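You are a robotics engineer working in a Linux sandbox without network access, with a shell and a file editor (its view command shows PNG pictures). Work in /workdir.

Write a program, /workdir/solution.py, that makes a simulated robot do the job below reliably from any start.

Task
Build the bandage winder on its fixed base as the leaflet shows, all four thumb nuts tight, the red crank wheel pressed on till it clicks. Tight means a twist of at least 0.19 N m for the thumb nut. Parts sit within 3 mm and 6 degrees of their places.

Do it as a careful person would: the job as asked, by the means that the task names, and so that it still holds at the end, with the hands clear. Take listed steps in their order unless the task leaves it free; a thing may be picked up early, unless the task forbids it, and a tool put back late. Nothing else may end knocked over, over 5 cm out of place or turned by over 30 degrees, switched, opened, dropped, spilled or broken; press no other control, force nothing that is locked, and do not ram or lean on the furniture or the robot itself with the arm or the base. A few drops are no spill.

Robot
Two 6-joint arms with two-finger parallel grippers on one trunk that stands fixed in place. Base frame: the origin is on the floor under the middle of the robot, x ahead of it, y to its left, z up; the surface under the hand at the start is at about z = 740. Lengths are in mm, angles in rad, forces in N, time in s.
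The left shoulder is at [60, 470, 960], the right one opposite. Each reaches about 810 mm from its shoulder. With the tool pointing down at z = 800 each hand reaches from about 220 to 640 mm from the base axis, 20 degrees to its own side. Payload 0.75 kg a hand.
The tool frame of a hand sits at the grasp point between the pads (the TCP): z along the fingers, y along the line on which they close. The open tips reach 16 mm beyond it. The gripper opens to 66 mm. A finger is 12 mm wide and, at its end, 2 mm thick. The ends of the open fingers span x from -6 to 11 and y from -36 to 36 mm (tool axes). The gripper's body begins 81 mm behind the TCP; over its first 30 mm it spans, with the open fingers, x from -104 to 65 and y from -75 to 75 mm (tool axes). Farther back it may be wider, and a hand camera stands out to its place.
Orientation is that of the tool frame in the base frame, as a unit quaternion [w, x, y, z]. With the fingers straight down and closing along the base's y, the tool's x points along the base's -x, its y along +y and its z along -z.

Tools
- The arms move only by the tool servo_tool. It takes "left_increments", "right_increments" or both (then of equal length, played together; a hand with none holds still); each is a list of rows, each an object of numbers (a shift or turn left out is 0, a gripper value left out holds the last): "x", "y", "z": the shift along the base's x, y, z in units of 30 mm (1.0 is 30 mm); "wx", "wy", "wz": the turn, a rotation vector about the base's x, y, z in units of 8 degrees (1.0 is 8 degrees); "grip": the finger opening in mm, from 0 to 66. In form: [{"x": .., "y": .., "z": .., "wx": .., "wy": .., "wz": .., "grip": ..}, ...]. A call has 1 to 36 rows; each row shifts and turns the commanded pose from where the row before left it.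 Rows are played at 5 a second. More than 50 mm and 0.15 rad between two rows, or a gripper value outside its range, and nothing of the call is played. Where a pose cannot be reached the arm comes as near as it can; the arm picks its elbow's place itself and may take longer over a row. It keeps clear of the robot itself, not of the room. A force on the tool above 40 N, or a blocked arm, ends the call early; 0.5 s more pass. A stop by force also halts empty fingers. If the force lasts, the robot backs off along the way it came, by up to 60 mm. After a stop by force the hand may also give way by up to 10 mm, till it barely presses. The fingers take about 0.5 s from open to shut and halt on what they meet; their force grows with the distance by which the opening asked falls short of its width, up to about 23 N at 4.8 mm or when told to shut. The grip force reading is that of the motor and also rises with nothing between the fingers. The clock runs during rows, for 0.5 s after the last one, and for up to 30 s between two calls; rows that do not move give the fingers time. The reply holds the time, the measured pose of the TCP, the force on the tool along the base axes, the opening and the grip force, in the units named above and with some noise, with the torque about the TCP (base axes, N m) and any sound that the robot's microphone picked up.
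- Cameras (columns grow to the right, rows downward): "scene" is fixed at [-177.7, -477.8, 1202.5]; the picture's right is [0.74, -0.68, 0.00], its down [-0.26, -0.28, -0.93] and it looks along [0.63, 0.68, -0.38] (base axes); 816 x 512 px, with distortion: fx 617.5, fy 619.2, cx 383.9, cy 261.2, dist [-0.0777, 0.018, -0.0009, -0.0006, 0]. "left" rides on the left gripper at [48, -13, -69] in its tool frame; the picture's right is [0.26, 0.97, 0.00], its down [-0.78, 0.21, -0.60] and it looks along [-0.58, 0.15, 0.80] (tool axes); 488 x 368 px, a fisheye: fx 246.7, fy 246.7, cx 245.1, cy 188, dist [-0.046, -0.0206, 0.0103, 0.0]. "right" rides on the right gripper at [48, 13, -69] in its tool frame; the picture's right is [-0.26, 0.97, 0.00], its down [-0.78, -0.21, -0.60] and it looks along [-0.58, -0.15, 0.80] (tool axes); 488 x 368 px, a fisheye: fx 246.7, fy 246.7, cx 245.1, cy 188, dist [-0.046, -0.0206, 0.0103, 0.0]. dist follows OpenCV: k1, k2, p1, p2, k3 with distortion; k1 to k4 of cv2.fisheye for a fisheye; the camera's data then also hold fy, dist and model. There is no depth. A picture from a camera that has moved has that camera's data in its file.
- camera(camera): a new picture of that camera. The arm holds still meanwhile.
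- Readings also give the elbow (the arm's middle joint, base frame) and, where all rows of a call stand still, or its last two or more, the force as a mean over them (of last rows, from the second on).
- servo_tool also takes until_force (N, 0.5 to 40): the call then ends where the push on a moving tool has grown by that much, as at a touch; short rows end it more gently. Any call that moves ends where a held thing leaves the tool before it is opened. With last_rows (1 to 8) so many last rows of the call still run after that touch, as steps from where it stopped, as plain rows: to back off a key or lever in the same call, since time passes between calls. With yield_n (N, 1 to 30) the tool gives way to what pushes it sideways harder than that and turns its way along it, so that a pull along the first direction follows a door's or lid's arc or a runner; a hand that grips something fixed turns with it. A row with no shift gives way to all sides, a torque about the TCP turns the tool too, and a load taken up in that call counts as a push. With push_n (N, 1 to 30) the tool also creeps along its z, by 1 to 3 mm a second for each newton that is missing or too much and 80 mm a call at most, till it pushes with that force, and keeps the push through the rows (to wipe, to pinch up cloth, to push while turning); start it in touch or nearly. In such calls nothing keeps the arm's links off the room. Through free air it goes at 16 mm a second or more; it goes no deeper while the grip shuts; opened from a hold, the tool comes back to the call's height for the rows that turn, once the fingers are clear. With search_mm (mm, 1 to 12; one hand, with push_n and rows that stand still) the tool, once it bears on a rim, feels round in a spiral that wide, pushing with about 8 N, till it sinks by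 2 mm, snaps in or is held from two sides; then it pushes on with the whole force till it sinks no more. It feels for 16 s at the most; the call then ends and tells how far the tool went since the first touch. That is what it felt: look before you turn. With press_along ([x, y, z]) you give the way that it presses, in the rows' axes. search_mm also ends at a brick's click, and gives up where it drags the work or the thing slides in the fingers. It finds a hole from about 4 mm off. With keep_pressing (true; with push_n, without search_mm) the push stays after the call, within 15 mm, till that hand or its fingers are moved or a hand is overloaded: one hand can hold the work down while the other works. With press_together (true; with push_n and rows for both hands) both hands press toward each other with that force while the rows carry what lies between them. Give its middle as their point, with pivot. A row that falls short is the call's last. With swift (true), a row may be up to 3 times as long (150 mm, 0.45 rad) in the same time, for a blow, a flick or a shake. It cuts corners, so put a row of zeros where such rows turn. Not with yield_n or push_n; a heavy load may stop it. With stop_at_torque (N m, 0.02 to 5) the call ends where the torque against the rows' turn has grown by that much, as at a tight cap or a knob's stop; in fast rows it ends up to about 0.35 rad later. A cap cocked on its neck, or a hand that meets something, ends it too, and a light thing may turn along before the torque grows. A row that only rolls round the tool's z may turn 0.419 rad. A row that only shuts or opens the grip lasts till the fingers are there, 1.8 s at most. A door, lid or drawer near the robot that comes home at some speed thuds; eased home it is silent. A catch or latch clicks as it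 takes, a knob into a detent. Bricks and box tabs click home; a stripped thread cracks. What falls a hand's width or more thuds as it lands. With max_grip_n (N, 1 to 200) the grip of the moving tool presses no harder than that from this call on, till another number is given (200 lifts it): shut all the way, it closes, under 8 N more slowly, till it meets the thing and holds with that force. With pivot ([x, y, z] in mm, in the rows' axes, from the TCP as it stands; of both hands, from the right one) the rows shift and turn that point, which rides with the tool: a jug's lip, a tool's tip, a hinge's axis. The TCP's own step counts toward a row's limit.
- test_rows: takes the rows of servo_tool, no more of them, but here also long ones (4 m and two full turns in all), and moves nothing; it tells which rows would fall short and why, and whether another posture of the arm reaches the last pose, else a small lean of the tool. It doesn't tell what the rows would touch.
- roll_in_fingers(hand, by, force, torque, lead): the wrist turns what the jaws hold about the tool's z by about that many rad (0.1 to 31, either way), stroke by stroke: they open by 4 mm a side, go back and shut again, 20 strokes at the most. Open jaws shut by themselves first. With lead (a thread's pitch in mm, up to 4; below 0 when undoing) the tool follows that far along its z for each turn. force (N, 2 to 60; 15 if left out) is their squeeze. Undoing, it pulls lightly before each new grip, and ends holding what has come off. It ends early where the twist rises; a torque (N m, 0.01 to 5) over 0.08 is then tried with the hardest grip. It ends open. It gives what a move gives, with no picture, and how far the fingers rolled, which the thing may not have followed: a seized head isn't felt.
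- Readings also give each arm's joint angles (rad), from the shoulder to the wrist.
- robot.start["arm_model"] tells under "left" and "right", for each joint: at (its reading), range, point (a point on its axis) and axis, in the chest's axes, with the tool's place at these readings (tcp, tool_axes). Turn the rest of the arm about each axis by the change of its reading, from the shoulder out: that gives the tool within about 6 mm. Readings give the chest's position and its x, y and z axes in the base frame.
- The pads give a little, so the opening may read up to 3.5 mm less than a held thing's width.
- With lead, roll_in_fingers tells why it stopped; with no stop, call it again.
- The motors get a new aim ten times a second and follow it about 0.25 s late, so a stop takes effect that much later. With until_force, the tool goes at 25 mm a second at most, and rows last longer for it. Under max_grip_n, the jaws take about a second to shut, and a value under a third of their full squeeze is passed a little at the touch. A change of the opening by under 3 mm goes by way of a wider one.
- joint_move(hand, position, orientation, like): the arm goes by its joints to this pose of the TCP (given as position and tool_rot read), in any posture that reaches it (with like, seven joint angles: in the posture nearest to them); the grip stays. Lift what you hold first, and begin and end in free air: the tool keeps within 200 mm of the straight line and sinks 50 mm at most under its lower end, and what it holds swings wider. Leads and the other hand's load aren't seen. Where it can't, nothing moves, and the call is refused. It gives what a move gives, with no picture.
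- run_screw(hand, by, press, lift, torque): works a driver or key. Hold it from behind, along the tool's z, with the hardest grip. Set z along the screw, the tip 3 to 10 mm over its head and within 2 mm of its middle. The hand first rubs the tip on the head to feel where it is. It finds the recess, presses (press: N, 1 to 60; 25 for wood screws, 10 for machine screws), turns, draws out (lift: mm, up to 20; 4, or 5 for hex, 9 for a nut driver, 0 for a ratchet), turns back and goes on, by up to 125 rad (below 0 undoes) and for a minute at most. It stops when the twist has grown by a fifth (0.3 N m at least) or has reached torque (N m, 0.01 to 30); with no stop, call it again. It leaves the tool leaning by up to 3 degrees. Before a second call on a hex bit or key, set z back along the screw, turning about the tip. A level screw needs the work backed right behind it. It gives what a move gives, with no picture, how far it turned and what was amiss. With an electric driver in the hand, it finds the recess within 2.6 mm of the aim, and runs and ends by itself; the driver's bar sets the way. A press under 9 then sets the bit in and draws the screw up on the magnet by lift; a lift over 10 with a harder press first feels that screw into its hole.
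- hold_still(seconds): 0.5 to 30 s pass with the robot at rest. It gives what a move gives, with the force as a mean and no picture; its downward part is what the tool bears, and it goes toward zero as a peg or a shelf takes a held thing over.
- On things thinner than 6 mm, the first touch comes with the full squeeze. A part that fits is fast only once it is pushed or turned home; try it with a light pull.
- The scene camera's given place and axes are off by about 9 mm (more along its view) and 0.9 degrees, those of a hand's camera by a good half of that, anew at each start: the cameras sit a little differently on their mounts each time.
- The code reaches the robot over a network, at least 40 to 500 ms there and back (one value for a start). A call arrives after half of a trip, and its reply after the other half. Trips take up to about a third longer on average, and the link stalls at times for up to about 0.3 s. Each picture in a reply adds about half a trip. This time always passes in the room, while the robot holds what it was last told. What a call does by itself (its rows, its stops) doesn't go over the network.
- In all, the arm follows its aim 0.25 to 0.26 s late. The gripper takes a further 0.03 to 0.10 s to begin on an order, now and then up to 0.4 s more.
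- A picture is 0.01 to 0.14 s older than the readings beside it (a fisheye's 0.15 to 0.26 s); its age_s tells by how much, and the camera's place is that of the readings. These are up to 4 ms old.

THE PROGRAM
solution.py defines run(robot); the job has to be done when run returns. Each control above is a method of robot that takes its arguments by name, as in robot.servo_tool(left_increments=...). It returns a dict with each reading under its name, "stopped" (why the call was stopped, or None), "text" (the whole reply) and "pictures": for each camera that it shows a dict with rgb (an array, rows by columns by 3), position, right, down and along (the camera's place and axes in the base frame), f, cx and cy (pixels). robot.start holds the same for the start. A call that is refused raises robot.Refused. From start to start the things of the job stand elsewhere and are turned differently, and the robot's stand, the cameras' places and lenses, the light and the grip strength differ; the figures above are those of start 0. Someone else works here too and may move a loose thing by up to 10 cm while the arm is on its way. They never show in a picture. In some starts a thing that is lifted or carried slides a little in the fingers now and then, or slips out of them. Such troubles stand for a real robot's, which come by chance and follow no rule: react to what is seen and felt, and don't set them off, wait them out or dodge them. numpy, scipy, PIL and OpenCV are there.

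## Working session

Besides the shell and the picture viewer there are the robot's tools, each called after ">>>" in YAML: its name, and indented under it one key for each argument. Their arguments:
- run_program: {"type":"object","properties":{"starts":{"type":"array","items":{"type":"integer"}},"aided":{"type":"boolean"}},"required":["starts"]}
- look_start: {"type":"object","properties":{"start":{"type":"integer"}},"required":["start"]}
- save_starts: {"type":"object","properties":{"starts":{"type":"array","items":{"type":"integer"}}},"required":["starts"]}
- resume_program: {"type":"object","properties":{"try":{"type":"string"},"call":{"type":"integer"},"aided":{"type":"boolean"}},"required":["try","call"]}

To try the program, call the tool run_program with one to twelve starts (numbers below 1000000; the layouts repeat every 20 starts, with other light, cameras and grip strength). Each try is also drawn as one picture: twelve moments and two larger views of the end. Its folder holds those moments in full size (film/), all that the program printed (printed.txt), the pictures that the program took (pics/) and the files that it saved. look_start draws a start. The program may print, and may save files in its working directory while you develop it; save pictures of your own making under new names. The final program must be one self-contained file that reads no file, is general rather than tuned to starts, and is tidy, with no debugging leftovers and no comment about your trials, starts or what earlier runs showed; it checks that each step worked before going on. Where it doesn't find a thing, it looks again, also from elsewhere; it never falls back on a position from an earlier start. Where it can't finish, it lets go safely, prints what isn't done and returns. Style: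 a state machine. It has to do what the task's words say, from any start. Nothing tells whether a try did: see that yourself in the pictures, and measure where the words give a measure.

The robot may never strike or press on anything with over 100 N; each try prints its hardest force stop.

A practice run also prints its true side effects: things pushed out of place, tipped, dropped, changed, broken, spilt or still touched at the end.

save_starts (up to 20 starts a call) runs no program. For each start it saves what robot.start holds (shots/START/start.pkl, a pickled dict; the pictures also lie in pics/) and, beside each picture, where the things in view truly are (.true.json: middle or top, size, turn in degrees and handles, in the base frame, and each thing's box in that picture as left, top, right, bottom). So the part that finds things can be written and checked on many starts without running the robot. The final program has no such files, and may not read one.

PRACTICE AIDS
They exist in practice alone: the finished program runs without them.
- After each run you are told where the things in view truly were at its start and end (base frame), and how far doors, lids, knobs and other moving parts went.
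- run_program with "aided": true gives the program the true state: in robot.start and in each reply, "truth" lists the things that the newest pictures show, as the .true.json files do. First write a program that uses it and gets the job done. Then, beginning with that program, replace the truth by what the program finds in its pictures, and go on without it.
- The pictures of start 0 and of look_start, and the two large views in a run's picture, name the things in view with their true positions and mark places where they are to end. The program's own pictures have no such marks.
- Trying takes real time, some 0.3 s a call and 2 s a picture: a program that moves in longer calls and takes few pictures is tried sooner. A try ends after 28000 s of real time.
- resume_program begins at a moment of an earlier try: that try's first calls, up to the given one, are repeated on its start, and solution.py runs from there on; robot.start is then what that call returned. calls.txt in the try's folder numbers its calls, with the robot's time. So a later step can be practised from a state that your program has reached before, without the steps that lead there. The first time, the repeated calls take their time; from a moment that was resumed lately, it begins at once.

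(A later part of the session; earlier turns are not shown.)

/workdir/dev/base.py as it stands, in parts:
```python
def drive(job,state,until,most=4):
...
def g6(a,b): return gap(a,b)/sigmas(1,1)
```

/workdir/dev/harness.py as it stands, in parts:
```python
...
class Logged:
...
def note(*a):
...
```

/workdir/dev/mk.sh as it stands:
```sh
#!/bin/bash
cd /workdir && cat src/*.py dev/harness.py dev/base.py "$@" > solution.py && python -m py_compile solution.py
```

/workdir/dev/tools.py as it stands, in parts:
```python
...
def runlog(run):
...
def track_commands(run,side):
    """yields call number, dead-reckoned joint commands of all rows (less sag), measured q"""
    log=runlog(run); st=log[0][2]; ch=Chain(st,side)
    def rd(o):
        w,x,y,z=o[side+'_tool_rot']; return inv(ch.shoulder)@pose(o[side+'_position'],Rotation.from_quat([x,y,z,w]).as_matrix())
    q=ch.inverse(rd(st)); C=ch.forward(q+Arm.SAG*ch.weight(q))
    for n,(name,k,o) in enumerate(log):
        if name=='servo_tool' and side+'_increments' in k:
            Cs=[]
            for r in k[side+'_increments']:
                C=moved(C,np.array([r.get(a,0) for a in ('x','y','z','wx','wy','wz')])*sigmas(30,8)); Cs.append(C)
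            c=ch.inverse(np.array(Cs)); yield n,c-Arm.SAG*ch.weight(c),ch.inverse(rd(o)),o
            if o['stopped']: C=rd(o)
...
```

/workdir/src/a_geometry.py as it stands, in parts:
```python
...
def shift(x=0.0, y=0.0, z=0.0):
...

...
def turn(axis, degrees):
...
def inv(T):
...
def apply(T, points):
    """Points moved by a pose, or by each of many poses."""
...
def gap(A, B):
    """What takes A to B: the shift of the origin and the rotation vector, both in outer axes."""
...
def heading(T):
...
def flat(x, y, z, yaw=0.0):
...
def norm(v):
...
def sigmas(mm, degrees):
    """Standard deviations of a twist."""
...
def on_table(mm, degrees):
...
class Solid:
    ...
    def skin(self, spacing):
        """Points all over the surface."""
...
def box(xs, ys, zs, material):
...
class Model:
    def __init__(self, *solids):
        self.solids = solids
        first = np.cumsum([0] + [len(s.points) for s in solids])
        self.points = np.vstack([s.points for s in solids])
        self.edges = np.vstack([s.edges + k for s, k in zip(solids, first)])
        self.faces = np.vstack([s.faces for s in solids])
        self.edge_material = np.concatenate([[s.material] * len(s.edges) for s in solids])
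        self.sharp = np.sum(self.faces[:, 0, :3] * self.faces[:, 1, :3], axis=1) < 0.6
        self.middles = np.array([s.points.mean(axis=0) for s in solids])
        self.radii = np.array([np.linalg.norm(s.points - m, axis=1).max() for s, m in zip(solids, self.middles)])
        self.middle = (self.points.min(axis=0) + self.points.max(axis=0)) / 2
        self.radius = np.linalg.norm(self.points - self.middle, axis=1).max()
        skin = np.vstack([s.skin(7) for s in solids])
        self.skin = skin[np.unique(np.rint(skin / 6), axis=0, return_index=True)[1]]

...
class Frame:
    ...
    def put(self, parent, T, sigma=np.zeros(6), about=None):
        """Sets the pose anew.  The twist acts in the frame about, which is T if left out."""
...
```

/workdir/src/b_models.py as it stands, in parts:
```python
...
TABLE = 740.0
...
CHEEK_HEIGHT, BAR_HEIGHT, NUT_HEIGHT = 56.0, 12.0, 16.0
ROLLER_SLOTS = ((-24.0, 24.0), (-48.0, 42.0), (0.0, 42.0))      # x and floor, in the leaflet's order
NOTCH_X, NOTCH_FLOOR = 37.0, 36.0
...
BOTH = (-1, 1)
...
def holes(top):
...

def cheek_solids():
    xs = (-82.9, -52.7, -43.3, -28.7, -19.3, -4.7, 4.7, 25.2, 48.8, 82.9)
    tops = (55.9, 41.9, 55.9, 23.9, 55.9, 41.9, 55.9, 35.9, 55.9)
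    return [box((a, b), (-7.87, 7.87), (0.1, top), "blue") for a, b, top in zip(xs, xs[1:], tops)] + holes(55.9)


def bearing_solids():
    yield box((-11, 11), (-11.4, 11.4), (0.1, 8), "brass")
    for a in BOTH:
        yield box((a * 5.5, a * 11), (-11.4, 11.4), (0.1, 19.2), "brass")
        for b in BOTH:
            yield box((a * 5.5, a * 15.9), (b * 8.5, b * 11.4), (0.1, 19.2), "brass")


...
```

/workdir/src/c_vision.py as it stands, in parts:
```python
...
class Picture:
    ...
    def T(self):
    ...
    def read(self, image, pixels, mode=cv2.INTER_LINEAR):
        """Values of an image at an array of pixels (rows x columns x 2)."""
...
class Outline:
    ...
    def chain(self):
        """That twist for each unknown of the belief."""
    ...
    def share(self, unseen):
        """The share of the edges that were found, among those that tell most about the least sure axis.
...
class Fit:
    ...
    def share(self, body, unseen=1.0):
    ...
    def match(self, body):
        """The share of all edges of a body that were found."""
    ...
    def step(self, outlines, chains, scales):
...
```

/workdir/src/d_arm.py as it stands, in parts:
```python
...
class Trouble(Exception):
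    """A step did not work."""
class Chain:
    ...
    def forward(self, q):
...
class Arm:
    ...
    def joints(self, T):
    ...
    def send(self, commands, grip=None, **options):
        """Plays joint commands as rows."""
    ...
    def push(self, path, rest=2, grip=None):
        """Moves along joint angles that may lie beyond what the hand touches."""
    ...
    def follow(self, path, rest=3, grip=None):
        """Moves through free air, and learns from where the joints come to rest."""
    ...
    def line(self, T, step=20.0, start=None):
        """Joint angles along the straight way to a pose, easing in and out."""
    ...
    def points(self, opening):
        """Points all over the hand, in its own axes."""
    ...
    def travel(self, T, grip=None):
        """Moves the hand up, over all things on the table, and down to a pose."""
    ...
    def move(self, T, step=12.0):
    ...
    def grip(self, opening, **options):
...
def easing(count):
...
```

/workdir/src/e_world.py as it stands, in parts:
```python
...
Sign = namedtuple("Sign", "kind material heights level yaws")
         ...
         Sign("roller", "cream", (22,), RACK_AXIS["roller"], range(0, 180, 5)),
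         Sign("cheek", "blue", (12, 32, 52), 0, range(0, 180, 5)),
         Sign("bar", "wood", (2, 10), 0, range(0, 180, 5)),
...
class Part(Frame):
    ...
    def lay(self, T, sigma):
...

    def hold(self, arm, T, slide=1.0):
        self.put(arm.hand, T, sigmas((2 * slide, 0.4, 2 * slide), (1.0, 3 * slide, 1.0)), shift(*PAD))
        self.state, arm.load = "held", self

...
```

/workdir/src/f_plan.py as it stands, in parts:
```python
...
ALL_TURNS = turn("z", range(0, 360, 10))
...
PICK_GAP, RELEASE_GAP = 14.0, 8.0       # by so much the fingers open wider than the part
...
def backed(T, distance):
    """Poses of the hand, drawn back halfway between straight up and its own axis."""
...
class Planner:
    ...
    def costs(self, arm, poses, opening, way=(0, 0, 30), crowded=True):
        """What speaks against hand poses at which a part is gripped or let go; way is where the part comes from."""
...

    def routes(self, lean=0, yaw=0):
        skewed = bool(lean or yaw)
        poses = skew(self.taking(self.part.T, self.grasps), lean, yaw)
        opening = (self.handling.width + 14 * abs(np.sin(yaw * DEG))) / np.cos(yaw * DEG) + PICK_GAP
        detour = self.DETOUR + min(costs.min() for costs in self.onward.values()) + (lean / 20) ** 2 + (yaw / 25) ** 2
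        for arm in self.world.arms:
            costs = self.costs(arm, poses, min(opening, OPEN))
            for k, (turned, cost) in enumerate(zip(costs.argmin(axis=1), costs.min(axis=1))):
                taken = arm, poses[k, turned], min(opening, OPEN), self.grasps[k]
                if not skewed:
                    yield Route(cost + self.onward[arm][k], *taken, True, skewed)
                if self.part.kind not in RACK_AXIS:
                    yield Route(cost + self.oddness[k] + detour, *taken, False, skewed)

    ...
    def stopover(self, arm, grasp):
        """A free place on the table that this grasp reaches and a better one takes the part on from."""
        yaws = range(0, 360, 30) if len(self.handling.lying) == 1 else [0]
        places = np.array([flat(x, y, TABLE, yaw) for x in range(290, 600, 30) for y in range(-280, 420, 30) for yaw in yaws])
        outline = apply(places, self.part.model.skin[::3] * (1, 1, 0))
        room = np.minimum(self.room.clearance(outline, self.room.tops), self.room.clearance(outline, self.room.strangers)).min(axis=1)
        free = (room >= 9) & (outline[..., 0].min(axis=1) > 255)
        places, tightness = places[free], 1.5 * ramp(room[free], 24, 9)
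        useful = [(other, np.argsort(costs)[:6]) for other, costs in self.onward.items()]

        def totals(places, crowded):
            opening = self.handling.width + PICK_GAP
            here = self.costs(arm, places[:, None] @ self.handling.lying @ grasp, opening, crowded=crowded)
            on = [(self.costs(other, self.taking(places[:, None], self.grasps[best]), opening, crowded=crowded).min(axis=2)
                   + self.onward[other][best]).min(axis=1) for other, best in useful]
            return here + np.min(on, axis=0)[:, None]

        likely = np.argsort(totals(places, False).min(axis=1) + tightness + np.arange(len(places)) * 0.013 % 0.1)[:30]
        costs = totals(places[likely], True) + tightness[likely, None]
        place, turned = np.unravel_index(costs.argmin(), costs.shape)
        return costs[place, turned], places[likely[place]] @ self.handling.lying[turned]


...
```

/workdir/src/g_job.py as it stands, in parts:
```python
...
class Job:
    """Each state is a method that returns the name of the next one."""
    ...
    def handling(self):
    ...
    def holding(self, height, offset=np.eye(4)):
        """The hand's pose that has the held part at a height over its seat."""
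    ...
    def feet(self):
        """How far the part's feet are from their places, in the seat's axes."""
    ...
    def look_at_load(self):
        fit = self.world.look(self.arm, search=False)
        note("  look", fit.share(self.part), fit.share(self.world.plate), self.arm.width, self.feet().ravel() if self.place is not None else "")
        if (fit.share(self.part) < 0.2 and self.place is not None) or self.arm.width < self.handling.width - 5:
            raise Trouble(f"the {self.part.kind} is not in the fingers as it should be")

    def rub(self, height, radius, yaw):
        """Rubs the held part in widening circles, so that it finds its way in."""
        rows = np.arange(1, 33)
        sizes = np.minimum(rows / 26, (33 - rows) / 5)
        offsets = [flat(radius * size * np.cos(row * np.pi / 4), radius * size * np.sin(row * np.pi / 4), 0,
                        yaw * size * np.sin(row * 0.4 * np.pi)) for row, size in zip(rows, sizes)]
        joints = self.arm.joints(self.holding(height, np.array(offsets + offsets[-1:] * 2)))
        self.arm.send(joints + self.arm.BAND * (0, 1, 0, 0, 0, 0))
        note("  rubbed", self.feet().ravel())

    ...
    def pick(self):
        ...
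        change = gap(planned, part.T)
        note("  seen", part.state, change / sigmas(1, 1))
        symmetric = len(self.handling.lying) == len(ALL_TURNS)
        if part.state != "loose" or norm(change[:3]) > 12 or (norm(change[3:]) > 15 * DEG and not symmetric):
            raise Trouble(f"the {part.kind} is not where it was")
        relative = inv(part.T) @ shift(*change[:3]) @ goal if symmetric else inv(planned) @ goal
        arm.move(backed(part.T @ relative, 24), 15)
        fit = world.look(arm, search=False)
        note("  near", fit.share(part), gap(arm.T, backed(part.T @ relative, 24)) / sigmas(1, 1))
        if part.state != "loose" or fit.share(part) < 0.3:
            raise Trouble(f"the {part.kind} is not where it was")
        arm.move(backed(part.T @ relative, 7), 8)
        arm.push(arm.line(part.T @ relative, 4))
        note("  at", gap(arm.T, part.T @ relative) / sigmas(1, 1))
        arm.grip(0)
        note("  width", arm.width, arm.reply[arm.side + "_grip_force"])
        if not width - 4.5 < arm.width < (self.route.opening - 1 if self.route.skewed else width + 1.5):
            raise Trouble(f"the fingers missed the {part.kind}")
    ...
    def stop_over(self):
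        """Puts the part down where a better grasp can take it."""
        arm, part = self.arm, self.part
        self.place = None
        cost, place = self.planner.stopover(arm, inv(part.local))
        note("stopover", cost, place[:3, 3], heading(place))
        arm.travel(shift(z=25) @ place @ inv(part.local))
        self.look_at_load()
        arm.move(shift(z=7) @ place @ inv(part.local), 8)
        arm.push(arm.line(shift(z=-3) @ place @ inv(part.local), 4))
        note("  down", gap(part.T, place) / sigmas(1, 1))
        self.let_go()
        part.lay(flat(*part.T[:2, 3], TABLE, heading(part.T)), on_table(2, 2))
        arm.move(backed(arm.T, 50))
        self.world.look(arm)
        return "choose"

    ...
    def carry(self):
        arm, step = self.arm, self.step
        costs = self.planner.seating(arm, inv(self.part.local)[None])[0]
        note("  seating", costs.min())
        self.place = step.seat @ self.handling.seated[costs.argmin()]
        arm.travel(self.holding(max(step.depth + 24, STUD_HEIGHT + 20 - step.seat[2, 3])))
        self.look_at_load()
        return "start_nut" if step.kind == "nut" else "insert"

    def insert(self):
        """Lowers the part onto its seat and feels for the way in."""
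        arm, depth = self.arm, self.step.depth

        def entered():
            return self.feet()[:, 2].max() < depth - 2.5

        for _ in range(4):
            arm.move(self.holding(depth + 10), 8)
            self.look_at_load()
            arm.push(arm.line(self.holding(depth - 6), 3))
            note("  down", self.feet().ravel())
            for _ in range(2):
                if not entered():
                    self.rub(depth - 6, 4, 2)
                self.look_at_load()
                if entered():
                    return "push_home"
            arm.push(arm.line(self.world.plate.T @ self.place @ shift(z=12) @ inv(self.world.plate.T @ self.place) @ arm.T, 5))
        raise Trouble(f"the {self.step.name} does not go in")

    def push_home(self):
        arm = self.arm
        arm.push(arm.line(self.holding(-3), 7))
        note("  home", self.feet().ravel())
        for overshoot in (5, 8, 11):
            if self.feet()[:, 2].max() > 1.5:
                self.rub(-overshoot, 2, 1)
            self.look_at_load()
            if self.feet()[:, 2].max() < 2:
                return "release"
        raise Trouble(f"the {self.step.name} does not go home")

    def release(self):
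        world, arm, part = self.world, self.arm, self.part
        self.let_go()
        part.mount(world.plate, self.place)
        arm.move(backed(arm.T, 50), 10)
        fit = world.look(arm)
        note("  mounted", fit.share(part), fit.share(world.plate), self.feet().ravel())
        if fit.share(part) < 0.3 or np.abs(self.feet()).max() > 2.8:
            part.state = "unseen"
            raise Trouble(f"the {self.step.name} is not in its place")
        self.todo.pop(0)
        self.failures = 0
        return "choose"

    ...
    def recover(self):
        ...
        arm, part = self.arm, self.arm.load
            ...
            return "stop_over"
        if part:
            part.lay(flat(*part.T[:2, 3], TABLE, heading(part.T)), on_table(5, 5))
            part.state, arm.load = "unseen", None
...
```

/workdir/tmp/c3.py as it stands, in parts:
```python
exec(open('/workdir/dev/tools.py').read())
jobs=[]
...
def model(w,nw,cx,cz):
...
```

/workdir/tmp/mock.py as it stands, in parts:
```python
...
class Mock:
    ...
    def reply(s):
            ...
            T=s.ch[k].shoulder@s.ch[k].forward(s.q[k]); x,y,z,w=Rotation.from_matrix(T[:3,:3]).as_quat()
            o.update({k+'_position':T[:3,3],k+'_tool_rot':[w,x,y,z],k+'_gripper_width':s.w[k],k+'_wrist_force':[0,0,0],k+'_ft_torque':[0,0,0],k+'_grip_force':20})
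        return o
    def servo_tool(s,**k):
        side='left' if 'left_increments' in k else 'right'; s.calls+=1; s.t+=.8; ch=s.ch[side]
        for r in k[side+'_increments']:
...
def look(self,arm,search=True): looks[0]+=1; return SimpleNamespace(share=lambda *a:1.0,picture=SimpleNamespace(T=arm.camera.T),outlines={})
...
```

```bash
cd /workdir; export OMP_NUM_THREADS=1; sed -i 's/^for p in \[.*/for p in [(4.7,11.9,1.5,1.0),(4.7,11.9,1.2,0.85),(4.5,11.9,1.5,1.1),(4.6,11.5,1.5,1.1),(4.6,11.7,1.8,1.3),(4.6,11.7,1.5,1.5),(4.9,11.9,1.5,1.1)]:/' tmp/c3.py; time python tmp/c3.py
```

```text
(4.7, 11.9, 1.5, 1.0) [  0.81   0.74   0.56 255.5 ]
(4.7, 11.9, 1.2, 0.85) [  0.8    0.72   0.57 254.44]
(4.5, 11.9, 1.5, 1.1) [  0.82   0.73   0.54 259.38]
(4.6, 11.5, 1.5, 1.1) [  0.82   0.74   0.53 258.62]
(4.6, 11.7, 1.8, 1.3) [  0.81   0.74   0.52 257.38]
(4.6, 11.7, 1.5, 1.5) [  0.83   0.75   0.47 224.5 ]
(4.9, 11.9, 1.5, 1.1) [  0.77   0.63   0.62 242.69]
real	1m11.097s
user	1m7.153s
sys	0m0.732s
```

```bash
cd /workdir; export OMP_NUM_THREADS=1; python - <<'E'
def sub(fn,a,b,n=1):
    s=open(fn).read(); assert s.count(a)>=1,(fn,a); open(fn,'w').write(s.replace(a,b,n))
s=open('src/b_models.py').read()
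a=s.index('def cheek_solids'); b=s.index('def bearing_solids')
s=s[:a]+'''def cheek_solids():
    ys, top = (-7.87, 7.87), CHEEK_HEIGHT - 0.1
    cuts = sorted([(x, 4.55, floor) for x, floor in ROLLER_SLOTS] + [(NOTCH_X, 11.6, NOTCH_FLOOR)])
    for x, half, floor in cuts:
        yield box((x - half, x + half), ys, (0.1, floor - 0.1), "blue")
    xs = [-82.9] + [x + a * half for x, half, _ in cuts for a in BOTH] + [82.9]
    for a, b in zip(xs[::2], xs[1::2]):
        bevelled = [(a + 1.5 * (a > xs[0]), top), (b - 1.5 * (b < xs[-1]), top)]
        yield Solid([(x, y, z) for x, z in [*itertools.product((a, b), (0.1, top - 1.1)), *bevelled] for y in ys], "blue")
    yield from holes(top)


'''+s[b:]
open('src/b_models.py','w').write(s)
E
cat > tmp/l.py <<'E'
exec(open('/workdir/dev/tools.py').read())
run=sys.argv[1].replace('_','_start'); log=runlog(run); base=log[0][1].get('base',0)
for n in range(int(sys.argv[2]),int(sys.argv[3])+1):
    name,k,o=log[n-base]
    side='left' if 'left_increments' in k or k.get('camera')=='left' or k.get('hand')=='left' else 'right'
    rows=k.get(side+'_increments',[]); tot=np.sum([[r.get(a,0) for a in('x','y','z','wx','wy','wz')] for r in rows],axis=0)*[30,30,30,8,8,8] if rows else ''
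    print(n,name,side,len(rows),tot,{a:b for a,b in k.items() if 'increments' not in a} if name!='camera' else '',*( [o['time'],o[side+'_position'],'F',o[side+'_wrist_force'],'T',o[side+'_ft_torque'],o[side+'_gripper_width'],(o['stopped'] or '')[:200],o.get('sound','')] if name!='camera' else []))
E
python tmp/l.py 013_0 91 100; python - <<'E'
exec(open('/workdir/dev/tools.py').read())
log=runlog('013_start0'); print(log[98][2].keys()); print(log[98][2]['text'][:1500])
for n in (90,92,95,97,101): print(n,[ (t['centre'],t['size'],t['yaw']) for t in log[n][2].get('truth',[]) if 'cheek' in t['name']])
E
```

```text
91 servo_tool left 6 [  0.71   0.44 -16.6   -0.33  -0.97   0.09] {} 253.7 [434.6, 106.5, 899.6] F [0.6, -1.3, 2.1] T [0.11, 0.06, 0.01] 15.0  
92 camera left 0  
93 servo_tool left 10 [ -1.17  -1.75 -15.67  -0.56  -0.11   0.02] {} 260.3 [435.2, 105.4, 889.5] F [4.0, -2.6, 14.4] T [0.29, 0.18, 0.0] 15.0  
94 servo_tool left 34 [ 3.13  0.52  1.88 -0.04 -0.26  0.2 ] {} 267.7 [434.8, 104.0, 888.6] F [-3.1, 3.2, 7.6] T [0.12, 0.06, -0.08] 15.0  
95 camera left 0  
96 servo_tool left 34 [ 0.01  0.13 -0.36  0.27  0.48  0.11] {} 279.1 [433.9, 104.8, 881.2] F [-6.2, 7.3, -1.2] T [-0.08, -0.08, -0.06] 15.0  
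97 camera left 0  
98 servo_tool left 18 [ -0.53   0.88 -76.41   0.91   0.85  -0.43] {} 286.7 [435.6, 104.1, 854.7] F [-1.9, 1.6, 0.8] T [-0.14, -0.16, -0.04] 15.1 stopped in row 14 (left hand): the force on the tool passed its limit at 41 N (the readings are from after the stop); the commanded pose is now the measured one 
99 servo_tool left 8 [ 1.02 -0.98 41.96 -0.93 -0.94  0.22] {} 289.0 [434.9, 105.0, 879.9] F [0.5, -0.7, -4.7] T [-0.15, -0.08, 0.05] 15.0  
100 servo_tool left 26 [144.45 305.41 -86.41   1.97   3.04  60.23] {} 295.3 [582.4, 405.7, 820.7] F [1.9, -1.0, 1.7] T [0.06, 0.12, -0.01] 15.0  
dict_keys(['stopped', 'text', 'time', 'left_position', 'left_tool_rot', 'left_wrist_force', 'left_ft_torque', 'left_gripper_width', 'left_grip_force', 'left_joint angles', 'left_elbow', 'right_position', 'right_tool_rot', 'right_wrist_force', 'right_ft_torque', 'right_gripper_width', 'right_grip_force', 'right_joint angles', 'right_elbow', "left joints allow a turn about the tool's z of", 'chest position', 'chest axes', 'stops so far', 'stopped in row 14 (left hand)', 'truth', 'pictures'])
time: 286.7
left_position: [435.6, 104.1, 854.7]
left_tool_rot: [-0.004, -0.001, 1.0, 0.006]
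left_wrist_force: [-1.9, 1.6, 0.8]
left_ft_torque: [-0.14, -0.16, -0.04]
left_gripper_width: 15.1
left_grip_force: 22.9
left_joint angles: [0.773, 0.714, 0.0, 1.171, -0.003, 1.269, 0.775]
left_elbow: [233.4, 298.6, 1149.5]
right_position: [249.4, -429.1, 1001.2]
right_tool_rot: [0.017, -0.021, 1.0, 0.006]
right_wrist_force: [-0.2, -0.3, 0.3]
right_ft_torque: [0.04, 0.0, -0.01]
right_gripper_width: 24.4
right_grip_force: 0.1
right_joint angles: [0.209, -0.564, 0.0, 2.285, 0.005, 1.388, 0.166]
right_elbow: [-46.0, -491.4, 1248.0]
left joints allow a turn about the tool's z of: [3.84, -2.269]
chest position: [-0.1, 0.1, 960.0]
chest axes: [[1.0, -0.0001, 0.0001], [0.0001, 1.0, 0.0], [-0.0001, 0.0, 1.0]]
stops so far: 1, the hardest at 41 N
stopped in row 14 (left hand): the force on the tool passed its limit at 41 N (the readings are from after the stop); the commanded pose is now the measured one
90 [([439.0, 240.0, 786.0], [16.0, 166.0, 56.0], -90.0), ([440.0, 101.0, 890.0], [16.0, 166.0, 56.0], -90.0)]
92 [([439.0, 240.0, 786.0], [16.0, 166.0, 56.0], -90.0), ([441.0, 102.0, 873.0], [16.0, 166.0, 56.0], -90.0)]
95 [([439.0, 240.0, 786.0], [16.0, 166.0, 56.0], -90.0), ([441.0, 99.0, 863.0], [16.0, 166.0, 56.0], -91.0)]
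97 [([439.0, 240.0, 786.0], [16.0, 166.0, 56.0], -90.0), ([440.0, 100.0, 855.0], [16.0, 166.0, 56.0], -90.0)]
101 [([439.0, 240.0, 786.0], [16.0, 166.0, 56.0], -90.0), ([586.0, 411.0, 815.0], [16.0, 166.0, 56.0], -29.0)]
```

```bash
cd /workdir; export OMP_NUM_THREADS=1; cat > dev/ed.py <<'E'
def sub(fn,a,b,n=1):
    fn='/workdir/'+fn
    s=open(fn).read(); assert s.count(a)>=1,(fn,a); open(fn,'w').write(s.replace(a,b,n))
def cut(fn,a,b,new):
    fn='/workdir/'+fn
    s=open(fn).read(); i=s.index(a); j=s.index(b,i) if b else len(s); open(fn,'w').write(s[:i]+new+s[j:])
A,B,C,D,E,F,G=['src/'+n+'.py' for n in ('a_geometry','b_models','c_vision','d_arm','e_world','f_plan','g_job')]
E
python - <<'EOF'
exec(open('/workdir/dev/ed.py').read())
sub(A,"        self.radius = np.linalg.norm(self.points - self.middle, axis=1).max()\n",
      "        self.radius = np.linalg.norm(self.points - self.middle, axis=1).max()\n        self.underside = self.points[:, 2].min()\n")
sub(E,"""         Sign("cheek",""","""         Sign("roller", "cream", (9,), 7, range(0, 180, 5)),
         Sign("cheek",""")
sub(E,"""    def hold(self, arm, T, slide=1.0):""","""    def put_down(self, sigma):
        self.lay(flat(*self.T[:2, 3], TABLE - self.model.underside, heading(self.T)), sigma)

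    def hold(self, arm, T, slide=1.0):""")
sub(F,"flat(x, y, TABLE, yaw) for x in range(290, 600, 30) for y in range(-280, 420, 30) for yaw in yaws])",
      "flat(x, y, TABLE - self.part.model.underside, yaw)\n                           for x in range(290, 600, 30) for y in range(-280, 420, 30) for yaw in yaws])")
sub(F,"outline = apply(places, self.part.model.skin[::3] * (1, 1, 0))","outline = apply(places, self.part.model.skin[::3]) * (1, 1, 0) + (0, 0, TABLE)")
sub(F,"if len(self.handling.lying) == 1 else [0]","if len(self.handling.lying) < len(ALL_TURNS) else [0]")
sub(G,"part.lay(flat(*part.T[:2, 3], TABLE, heading(part.T)), on_table(2, 2))","part.put_down(on_table(2, 2))")
sub(G,"part.lay(flat(*part.T[:2, 3], TABLE, heading(part.T)), on_table(5, 5))","part.put_down(on_table(5, 5))")
sub(G,"""note("  look", fit.share(self.part), fit.share(self.world.plate),""","""note("  look", fit.match(self.part), fit.match(self.world.plate),""")
sub(G,"(fit.share(self.part) < 0.2 and self.place is not None)","(fit.match(self.part) < 0.2 and self.place is not None)")
sub(G,"""note("  near", fit.share(part),""","""note("  near", fit.match(part),""")
sub(G,"""if part.state != "loose" or fit.share(part) < 0.3:""","""if part.state != "loose" or fit.match(part) < 0.3:""")
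cut(G,"    def insert(self):","    def release(self):",'''    def insert(self):
        """Lowers the part onto its seat and feels for the way in."""
        arm, depth = self.arm, self.step.depth

        def entered():
            return self.feet()[:, 2].max() < depth - 2.5

        for _ in range(4):
            arm.move(self.holding(depth + 11), 8)
            self.look_at_load()
            self.hover(depth + 5)
            arm.push(arm.line(self.holding(depth - 6), 3))
            note("  down", self.feet().ravel())
            for rubbed in range(3):
                if rubbed or not entered():
                    self.rub(depth - 6, 4, 2)
                self.look_at_load()
                if entered():
                    return "push_home"
            arm.push(arm.line(shift(*12 * self.planner.seat[:3, 2]) @ arm.T, 5))
        raise Trouble(f"the {self.step.name} does not go in")

    def push_home(self):
        """Pushes in short stages, so that a part that binds is not forced but wiggled."""
        arm, overshoots = self.arm, [5, 5, 8, 8, 11]
        while overshoots:
            aim = max(self.feet()[:, 2].mean() - 18, -3)
            arm.push(arm.line(self.holding(aim), 6))
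            note("  home", self.feet().ravel(), arm.force)
            height = self.feet()[:, 2].max()
            if height > max(aim + 7, 1.5):
                self.rub(max(height - 12, -overshoots[0]), 2, 1)
            elif aim > 0:
                continue
            overshoots.pop(0)
            self.look_at_load()
            if self.feet()[:, 2].max() < 2:
                return "release"
        raise Trouble(f"the {self.step.name} does not go home")

''')
sub(G,"""    def rub(self,""",'''    def hover(self, height):
        """Moves the part over its seat, and again while friction leaves it off to a side."""
        for _ in range(3):
            self.arm.move(self.holding(height), 8)
            note("  hover", self.feet().ravel())
            if np.abs(self.feet()[:, :2]).max() < 0.9:
                break

    def rub(self,''')
sub(G,"""note("  mounted", fit.share(part), fit.share(world.plate),""","""note("  mounted", fit.match(part), fit.share(part), fit.match(world.plate),""")
sub(G,"if fit.share(part) < 0.3 or np.abs(self.feet()).max() > 2.8:","if fit.match(part) < 0.3 or np.abs(self.feet()).max() > 2.8:")
EOF
cat tmp/mock.py | head -70
```

```text
exec(open('/workdir/dev/tools.py').read())
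exec(open('/workdir/dev/base.py').read())
dump_state=lambda *a: None; VERBOSE=len(sys.argv)>2
class Mock:
    def __init__(s,i):
        s.start=start_of(i); s.t=0; s.calls=0; s.w=dict(left=66,right=66); s.ch={k:Chain(s.start,k) for k in s.w}; s.C={}
        for k in s.w:
            w,x,y,z=s.start[k+'_tool_rot']; q=s.ch[k].inverse(inv(s.ch[k].shoulder)@pose(s.start[k+'_position'],Rotation.from_quat([x,y,z,w]).as_matrix()))
            s.C[k]=s.ch[k].forward(q+Arm.SAG*s.ch[k].weight(q))
        s.q={k:s.ch[k].inverse(s.C[k]) for k in s.w}
    def reply(s):
        o=dict(time=s.t,stopped=None,text='')
        for k in s.w:
            T=s.ch[k].shoulder@s.ch[k].forward(s.q[k]); x,y,z,w=Rotation.from_matrix(T[:3,:3]).as_quat()
            o.update({k+'_position':T[:3,3],k+'_tool_rot':[w,x,y,z],k+'_gripper_width':s.w[k],k+'_wrist_force':[0,0,0],k+'_ft_torque':[0,0,0],k+'_grip_force':20})
        return o
    def servo_tool(s,**k):
        side='left' if 'left_increments' in k else 'right'; s.calls+=1; s.t+=.8; ch=s.ch[side]
        for r in k[side+'_increments']:
            s.C[side]=moved(s.C[side],np.array([r.get(a,0) for a in ('x','y','z','wx','wy','wz')])*sigmas(30,8)); s.t+=.2
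            c=ch.inverse(s.C[side]); c=c-Arm.SAG*ch.weight(c); s.q[side]=np.clip(s.q[side],c-Arm.BAND,c+Arm.BAND)
            if 'grip' in r: s.w[side]=r['grip'] or job.handling.width-.5
        return s.reply()
i=int(sys.argv[1]); r=Mock(i); job=Job(r); w=job.world; tw=true_world(i)
for p,t in zip(w.parts,tw.parts):
    if t.state=='loose': p.lay(t.T,np.zeros(6))
looks=[0]
def look(self,arm,search=True): looks[0]+=1; return SimpleNamespace(share=lambda *a:1.0,picture=SimpleNamespace(T=arm.camera.T),outlines={})
World.look=look; World.identify=lambda *a:None; World.search=lambda *a:None; World.map_strangers=lambda *a:None
until=[s for s in ('start_nut','inspect') if not hasattr(Job,s)]+['done']
print(drive(job,'survey',until),len(job.todo),'time',r.t,'calls',r.calls,'looks',looks)
if job.todo:
  for p in w.of(job.step.kind,'loose'): p.state='unseen'
  try: job.search()
  except Trouble as e: print(e)
  print(job.recover())
```

```bash
cd /workdir; export OMP_NUM_THREADS=1; python - <<'EOF'
exec(open('/workdir/dev/ed.py').read())
sub(F,"    def routes(self, lean=0, yaw=0):",'''    def stroke(self, arm, grasp):
        """The yaws, in clockwise order, of the longest turn that this grasp can give a nut on its stud."""
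        yaws = np.arange(360, -360, -5)
        free = self.costs(arm, self.seat @ turn("z", yaws) @ grasp, self.handling.width + PICK_GAP) < 6
        runs = [list(run) for is_free, run in itertools.groupby(range(len(yaws)), free.__getitem__) if is_free]
        return yaws[max(runs, key=len, default=[])]

    def routes(self, lean=0, yaw=0):''')
sub(G,"""        arm.travel(self.holding(max(""","""        if step.kind == "nut":
            self.yaws = self.planner.stroke(arm, inv(self.part.local))
            note("  yaws", self.yaws[[0, -1]])
            self.place = step.seat @ turn("z", self.yaws[0])
        arm.travel(self.holding(max(""")
sub(G,"""return "start_nut" if step.kind == "nut" else "insert\"""","""return dict(nut="start_nut", wheel="press_wheel").get(step.kind, "insert")""")
EOF
cat > dev/x7.py <<'E'
def tell(job,what):
    a=job.arm; lag=gap(a.chain.forward(a.q),a.chain.forward(a.command))/sigmas(1,1)
    note('  ',what,job.feet().ravel(),'lag',lag,'F',a.force,'T',a.torque,a.width,[l for l in a.reply['text'].split('\n') if not l.startswith(('left','right','time','chest','stops so'))])
def start_nut(self):
    arm,depth,yaws,w,part=self.arm,self.step.depth,self.yaws,self.world,self.part
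    arm.move(self.holding(depth+9),8); self.look_at_load(); self.hover(depth+3)
    arm.push(arm.line(self.holding(depth-4),3)); tell(self,'down')
    self.rub(depth-4,2,0); tell(self,'rubbed'); self.look_at_load()
    h=self.feet()[0,2]; grasp=inv(part.local)
    def path(h,ys): 
        n=int(1.3*abs(ys[-1]-ys[0])/8)+2
        return arm.joints(w.plate.T@self.step.seat@shift(z=h)@turn('z',ys[0]+(ys[-1]-ys[0])*easing(n))@grasp)
    arm.push(path(h-4,yaws)); tell(self,'turned'); self.look_at_load()
    arm.push(arm.line(shift(z=5)@arm.T,3)); tell(self,'pulled'); self.look_at_load()
    if self.feet()[0,2]>depth+1:
        note('NOT ENGAGED'); raise Trouble('nut not engaged')
    arm.push(arm.line(shift(z=-1)@arm.T,3)); h=self.feet()[0,2]
    low=0
    for k in range(16 if len(yaws)>30 else 24):
        arm.grip(24.6+14); arm.load=None
        part.put(w.plate,self.step.seat@shift(z=h),sigmas((.5,.5,1.5),(1,1,0))); part.state='mounted'
        arm.follow(path(h,yaws[::-1]))
        f=w.look(arm,False); h=self.feet()[0,2]; note('  nut',k,f.match(part),self.feet().ravel(),g6(arm.T,w.plate.T@self.step.seat@shift(z=h)@turn('z',yaws[0])@grasp))
        arm.move(w.plate.T@self.step.seat@shift(z=h)@turn('z',yaws[0])@grasp,6)
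        arm.grip(0); arm.push(path(max(h-1,0),yaws)); tell(self,'stroke')
        low+=h<.7
        if low>2: break
    arm.grip(24.6+14); arm.move(backed(arm.T,50),10); w.look(arm); tell(self,'end')
    self.todo=self.todo[-1:]; self.failures=0
    return 'choose'
def press_wheel(self):
    arm,depth=self.arm,self.step.depth
    arm.move(self.holding(depth+12),8); self.look_at_load(); self.hover(depth+4)
    arm.push(arm.line(self.holding(depth-3),3)); tell(self,'touch'); self.look_at_load()
    way=-(arm.reading@inv(arm.T)@self.planner.seat)[:3,2]
    try: arm.send([arm.command]*3,push_n=20,search_mm=4,press_along=way.tolist())
    except Trouble as e: note('stop',e)
    tell(self,'searched'); arm.command=arm.q; self.look_at_load()
    arm.push(arm.line(self.holding(-8),4)); tell(self,'pushed'); self.look_at_load()
    arm.push(arm.line(self.holding(6),4)); tell(self,'pulled'); self.look_at_load()
    return 'release'
Job.start_nut=start_nut; Job.press_wheel=press_wheel
def run(robot):
    try:
        job=Job(Logged(robot))
        if int(robot.start['right_position'][0]*10)%2: job.todo[10]=job.todo[13]
        drive(job,'survey',('inspect',),3)
    except Exception: note(_tb.format_exc())
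E
sed -i "s/return SimpleNamespace(share=lambda \*a:1.0,/return SimpleNamespace(share=lambda *a:1.0,match=lambda *a:1.0,/; s#^dump_state=lambda#if os.environ.get('X'): exec(open('/workdir/dev/'+os.environ['X']+'.py').read())\ndump_state=lambda#" tmp/mock.py; X=x7 python tmp/mock.py 1 v 2>&1 | cut -c1-200 | tail -32
```

```text
  near 1.0 [ 0.01  0.01  0.03 -0.   -0.   -0.  ]
  at [-0.17  0.12 -0.04  0.    0.02  0.02]
  width 51.3 20
STATE stop_over crank wheel 681 33
stopover 1.65 [320.   20.  739.9] 0.0
  look 1.0 1.0 51.3 
  down [-0.01  0.08  2.96  0.02 -0.01 -0.02]
STATE choose crank wheel 699 38
route crank wheel 1.51 right True False [311.96  19.92 757.95] [ 0.47  0.   -0.88]
STATE pick crank wheel 526 38
  seen loose [0. 0. 0. 0. 0. 0.]
  near 1.0 [ 0.    0.03  0.05  0.01 -0.    0.  ]
  at [ 0.    0.01  0.02  0.   -0.    0.  ]
  width 51.3 20
STATE carry crank wheel 725 38
  seating 0.87
  look 1.0 1.0 51.3 [ 0.05 -0.05 48.46]
STATE press_wheel crank wheel 735 38
  look 1.0 1.0 51.3 [ 0.02 -0.01 27.69]
  hover [ 0.01 -0.   19.7 ]
   touch [ 0.  -0.  12.7] lag [ -1.9    0.5  -10.3   -0.55   0.58   0.04] F [0 0 0] T [0 0 0] 51.3 ['']
  look 1.0 1.0 51.3 [ 0.  -0.  12.7]
   searched [ 0.  -0.  12.7] lag [ -1.9    0.5  -10.3   -0.55   0.58   0.04] F [0 0 0] T [0 0 0] 51.3 ['']
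  look 1.0 1.0 51.3 [ 0.  -0.  12.7]
   pushed [10.02 -3.66 -8.51] lag [-0.2  -0.15 -0.17 -0.01 -0.03 -0.01] F [0 0 0] T [0 0 0] 51.3 ['']
  look 1.0 1.0 51.3 [10.02 -3.66 -8.51]
   pulled [ 9.95 -3.91  5.68] lag [ 3.81 -0.98 20.65  1.1  -1.15 -0.08] F [0 0 0] T [0 0 0] 51.3 ['']
  look 1.0 1.0 51.3 [ 9.95 -3.91  5.68]
STATE release crank wheel 747 38
  mounted 1.0 1.0 1.0 [0. 0. 0.]
STATE choose  751 38
inspect 0 time 751.2000000000228 calls 266 looks [120]
```

```bash
cd /workdir; export OMP_NUM_THREADS=1; python - <<'EOF'
exec(open('/workdir/dev/ed.py').read())
sub(G,"""        self.arm.send(joints + self.arm.BAND * (0, 1, 0, 0, 0, 0))
""","""        if self.step.kind == "wheel":
            self.arm.push(joints)
        else:
            self.arm.send(joints + self.arm.BAND * (0, 1, 0, 0, 0, 0))
""")
cut('dev/x7.py',"    way=-(arm","    arm.push(arm.line(self.holding(-8)",'''    for k in range(2):
        if self.feet()[0,2]>depth-2: self.rub(depth-6,3+k,0); tell(self,'rubbed'); self.look_at_load()
    if self.feet()[0,2]>depth-2:
        way=-(arm.reading@inv(arm.T)@self.planner.seat)[:3,2]
        try: arm.send([arm.command]*3,push_n=20,search_mm=4,press_along=way.tolist())
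        except Trouble as e: note('stop',e)
        tell(self,'searched'); self.look_at_load()
    for h in (4,-2,-8,-14):
        arm.push(arm.line(self.holding(h),4)); tell(self,'pushed')
        if self.feet()[0,2]<1: break
''')
EOF
X=x7 python tmp/mock.py 1 2>&1 | tail -2; dev/mk.sh dev/x7.py
```

```text
inspect 0 time 752.4000000000228 calls 267 looks [119]
```

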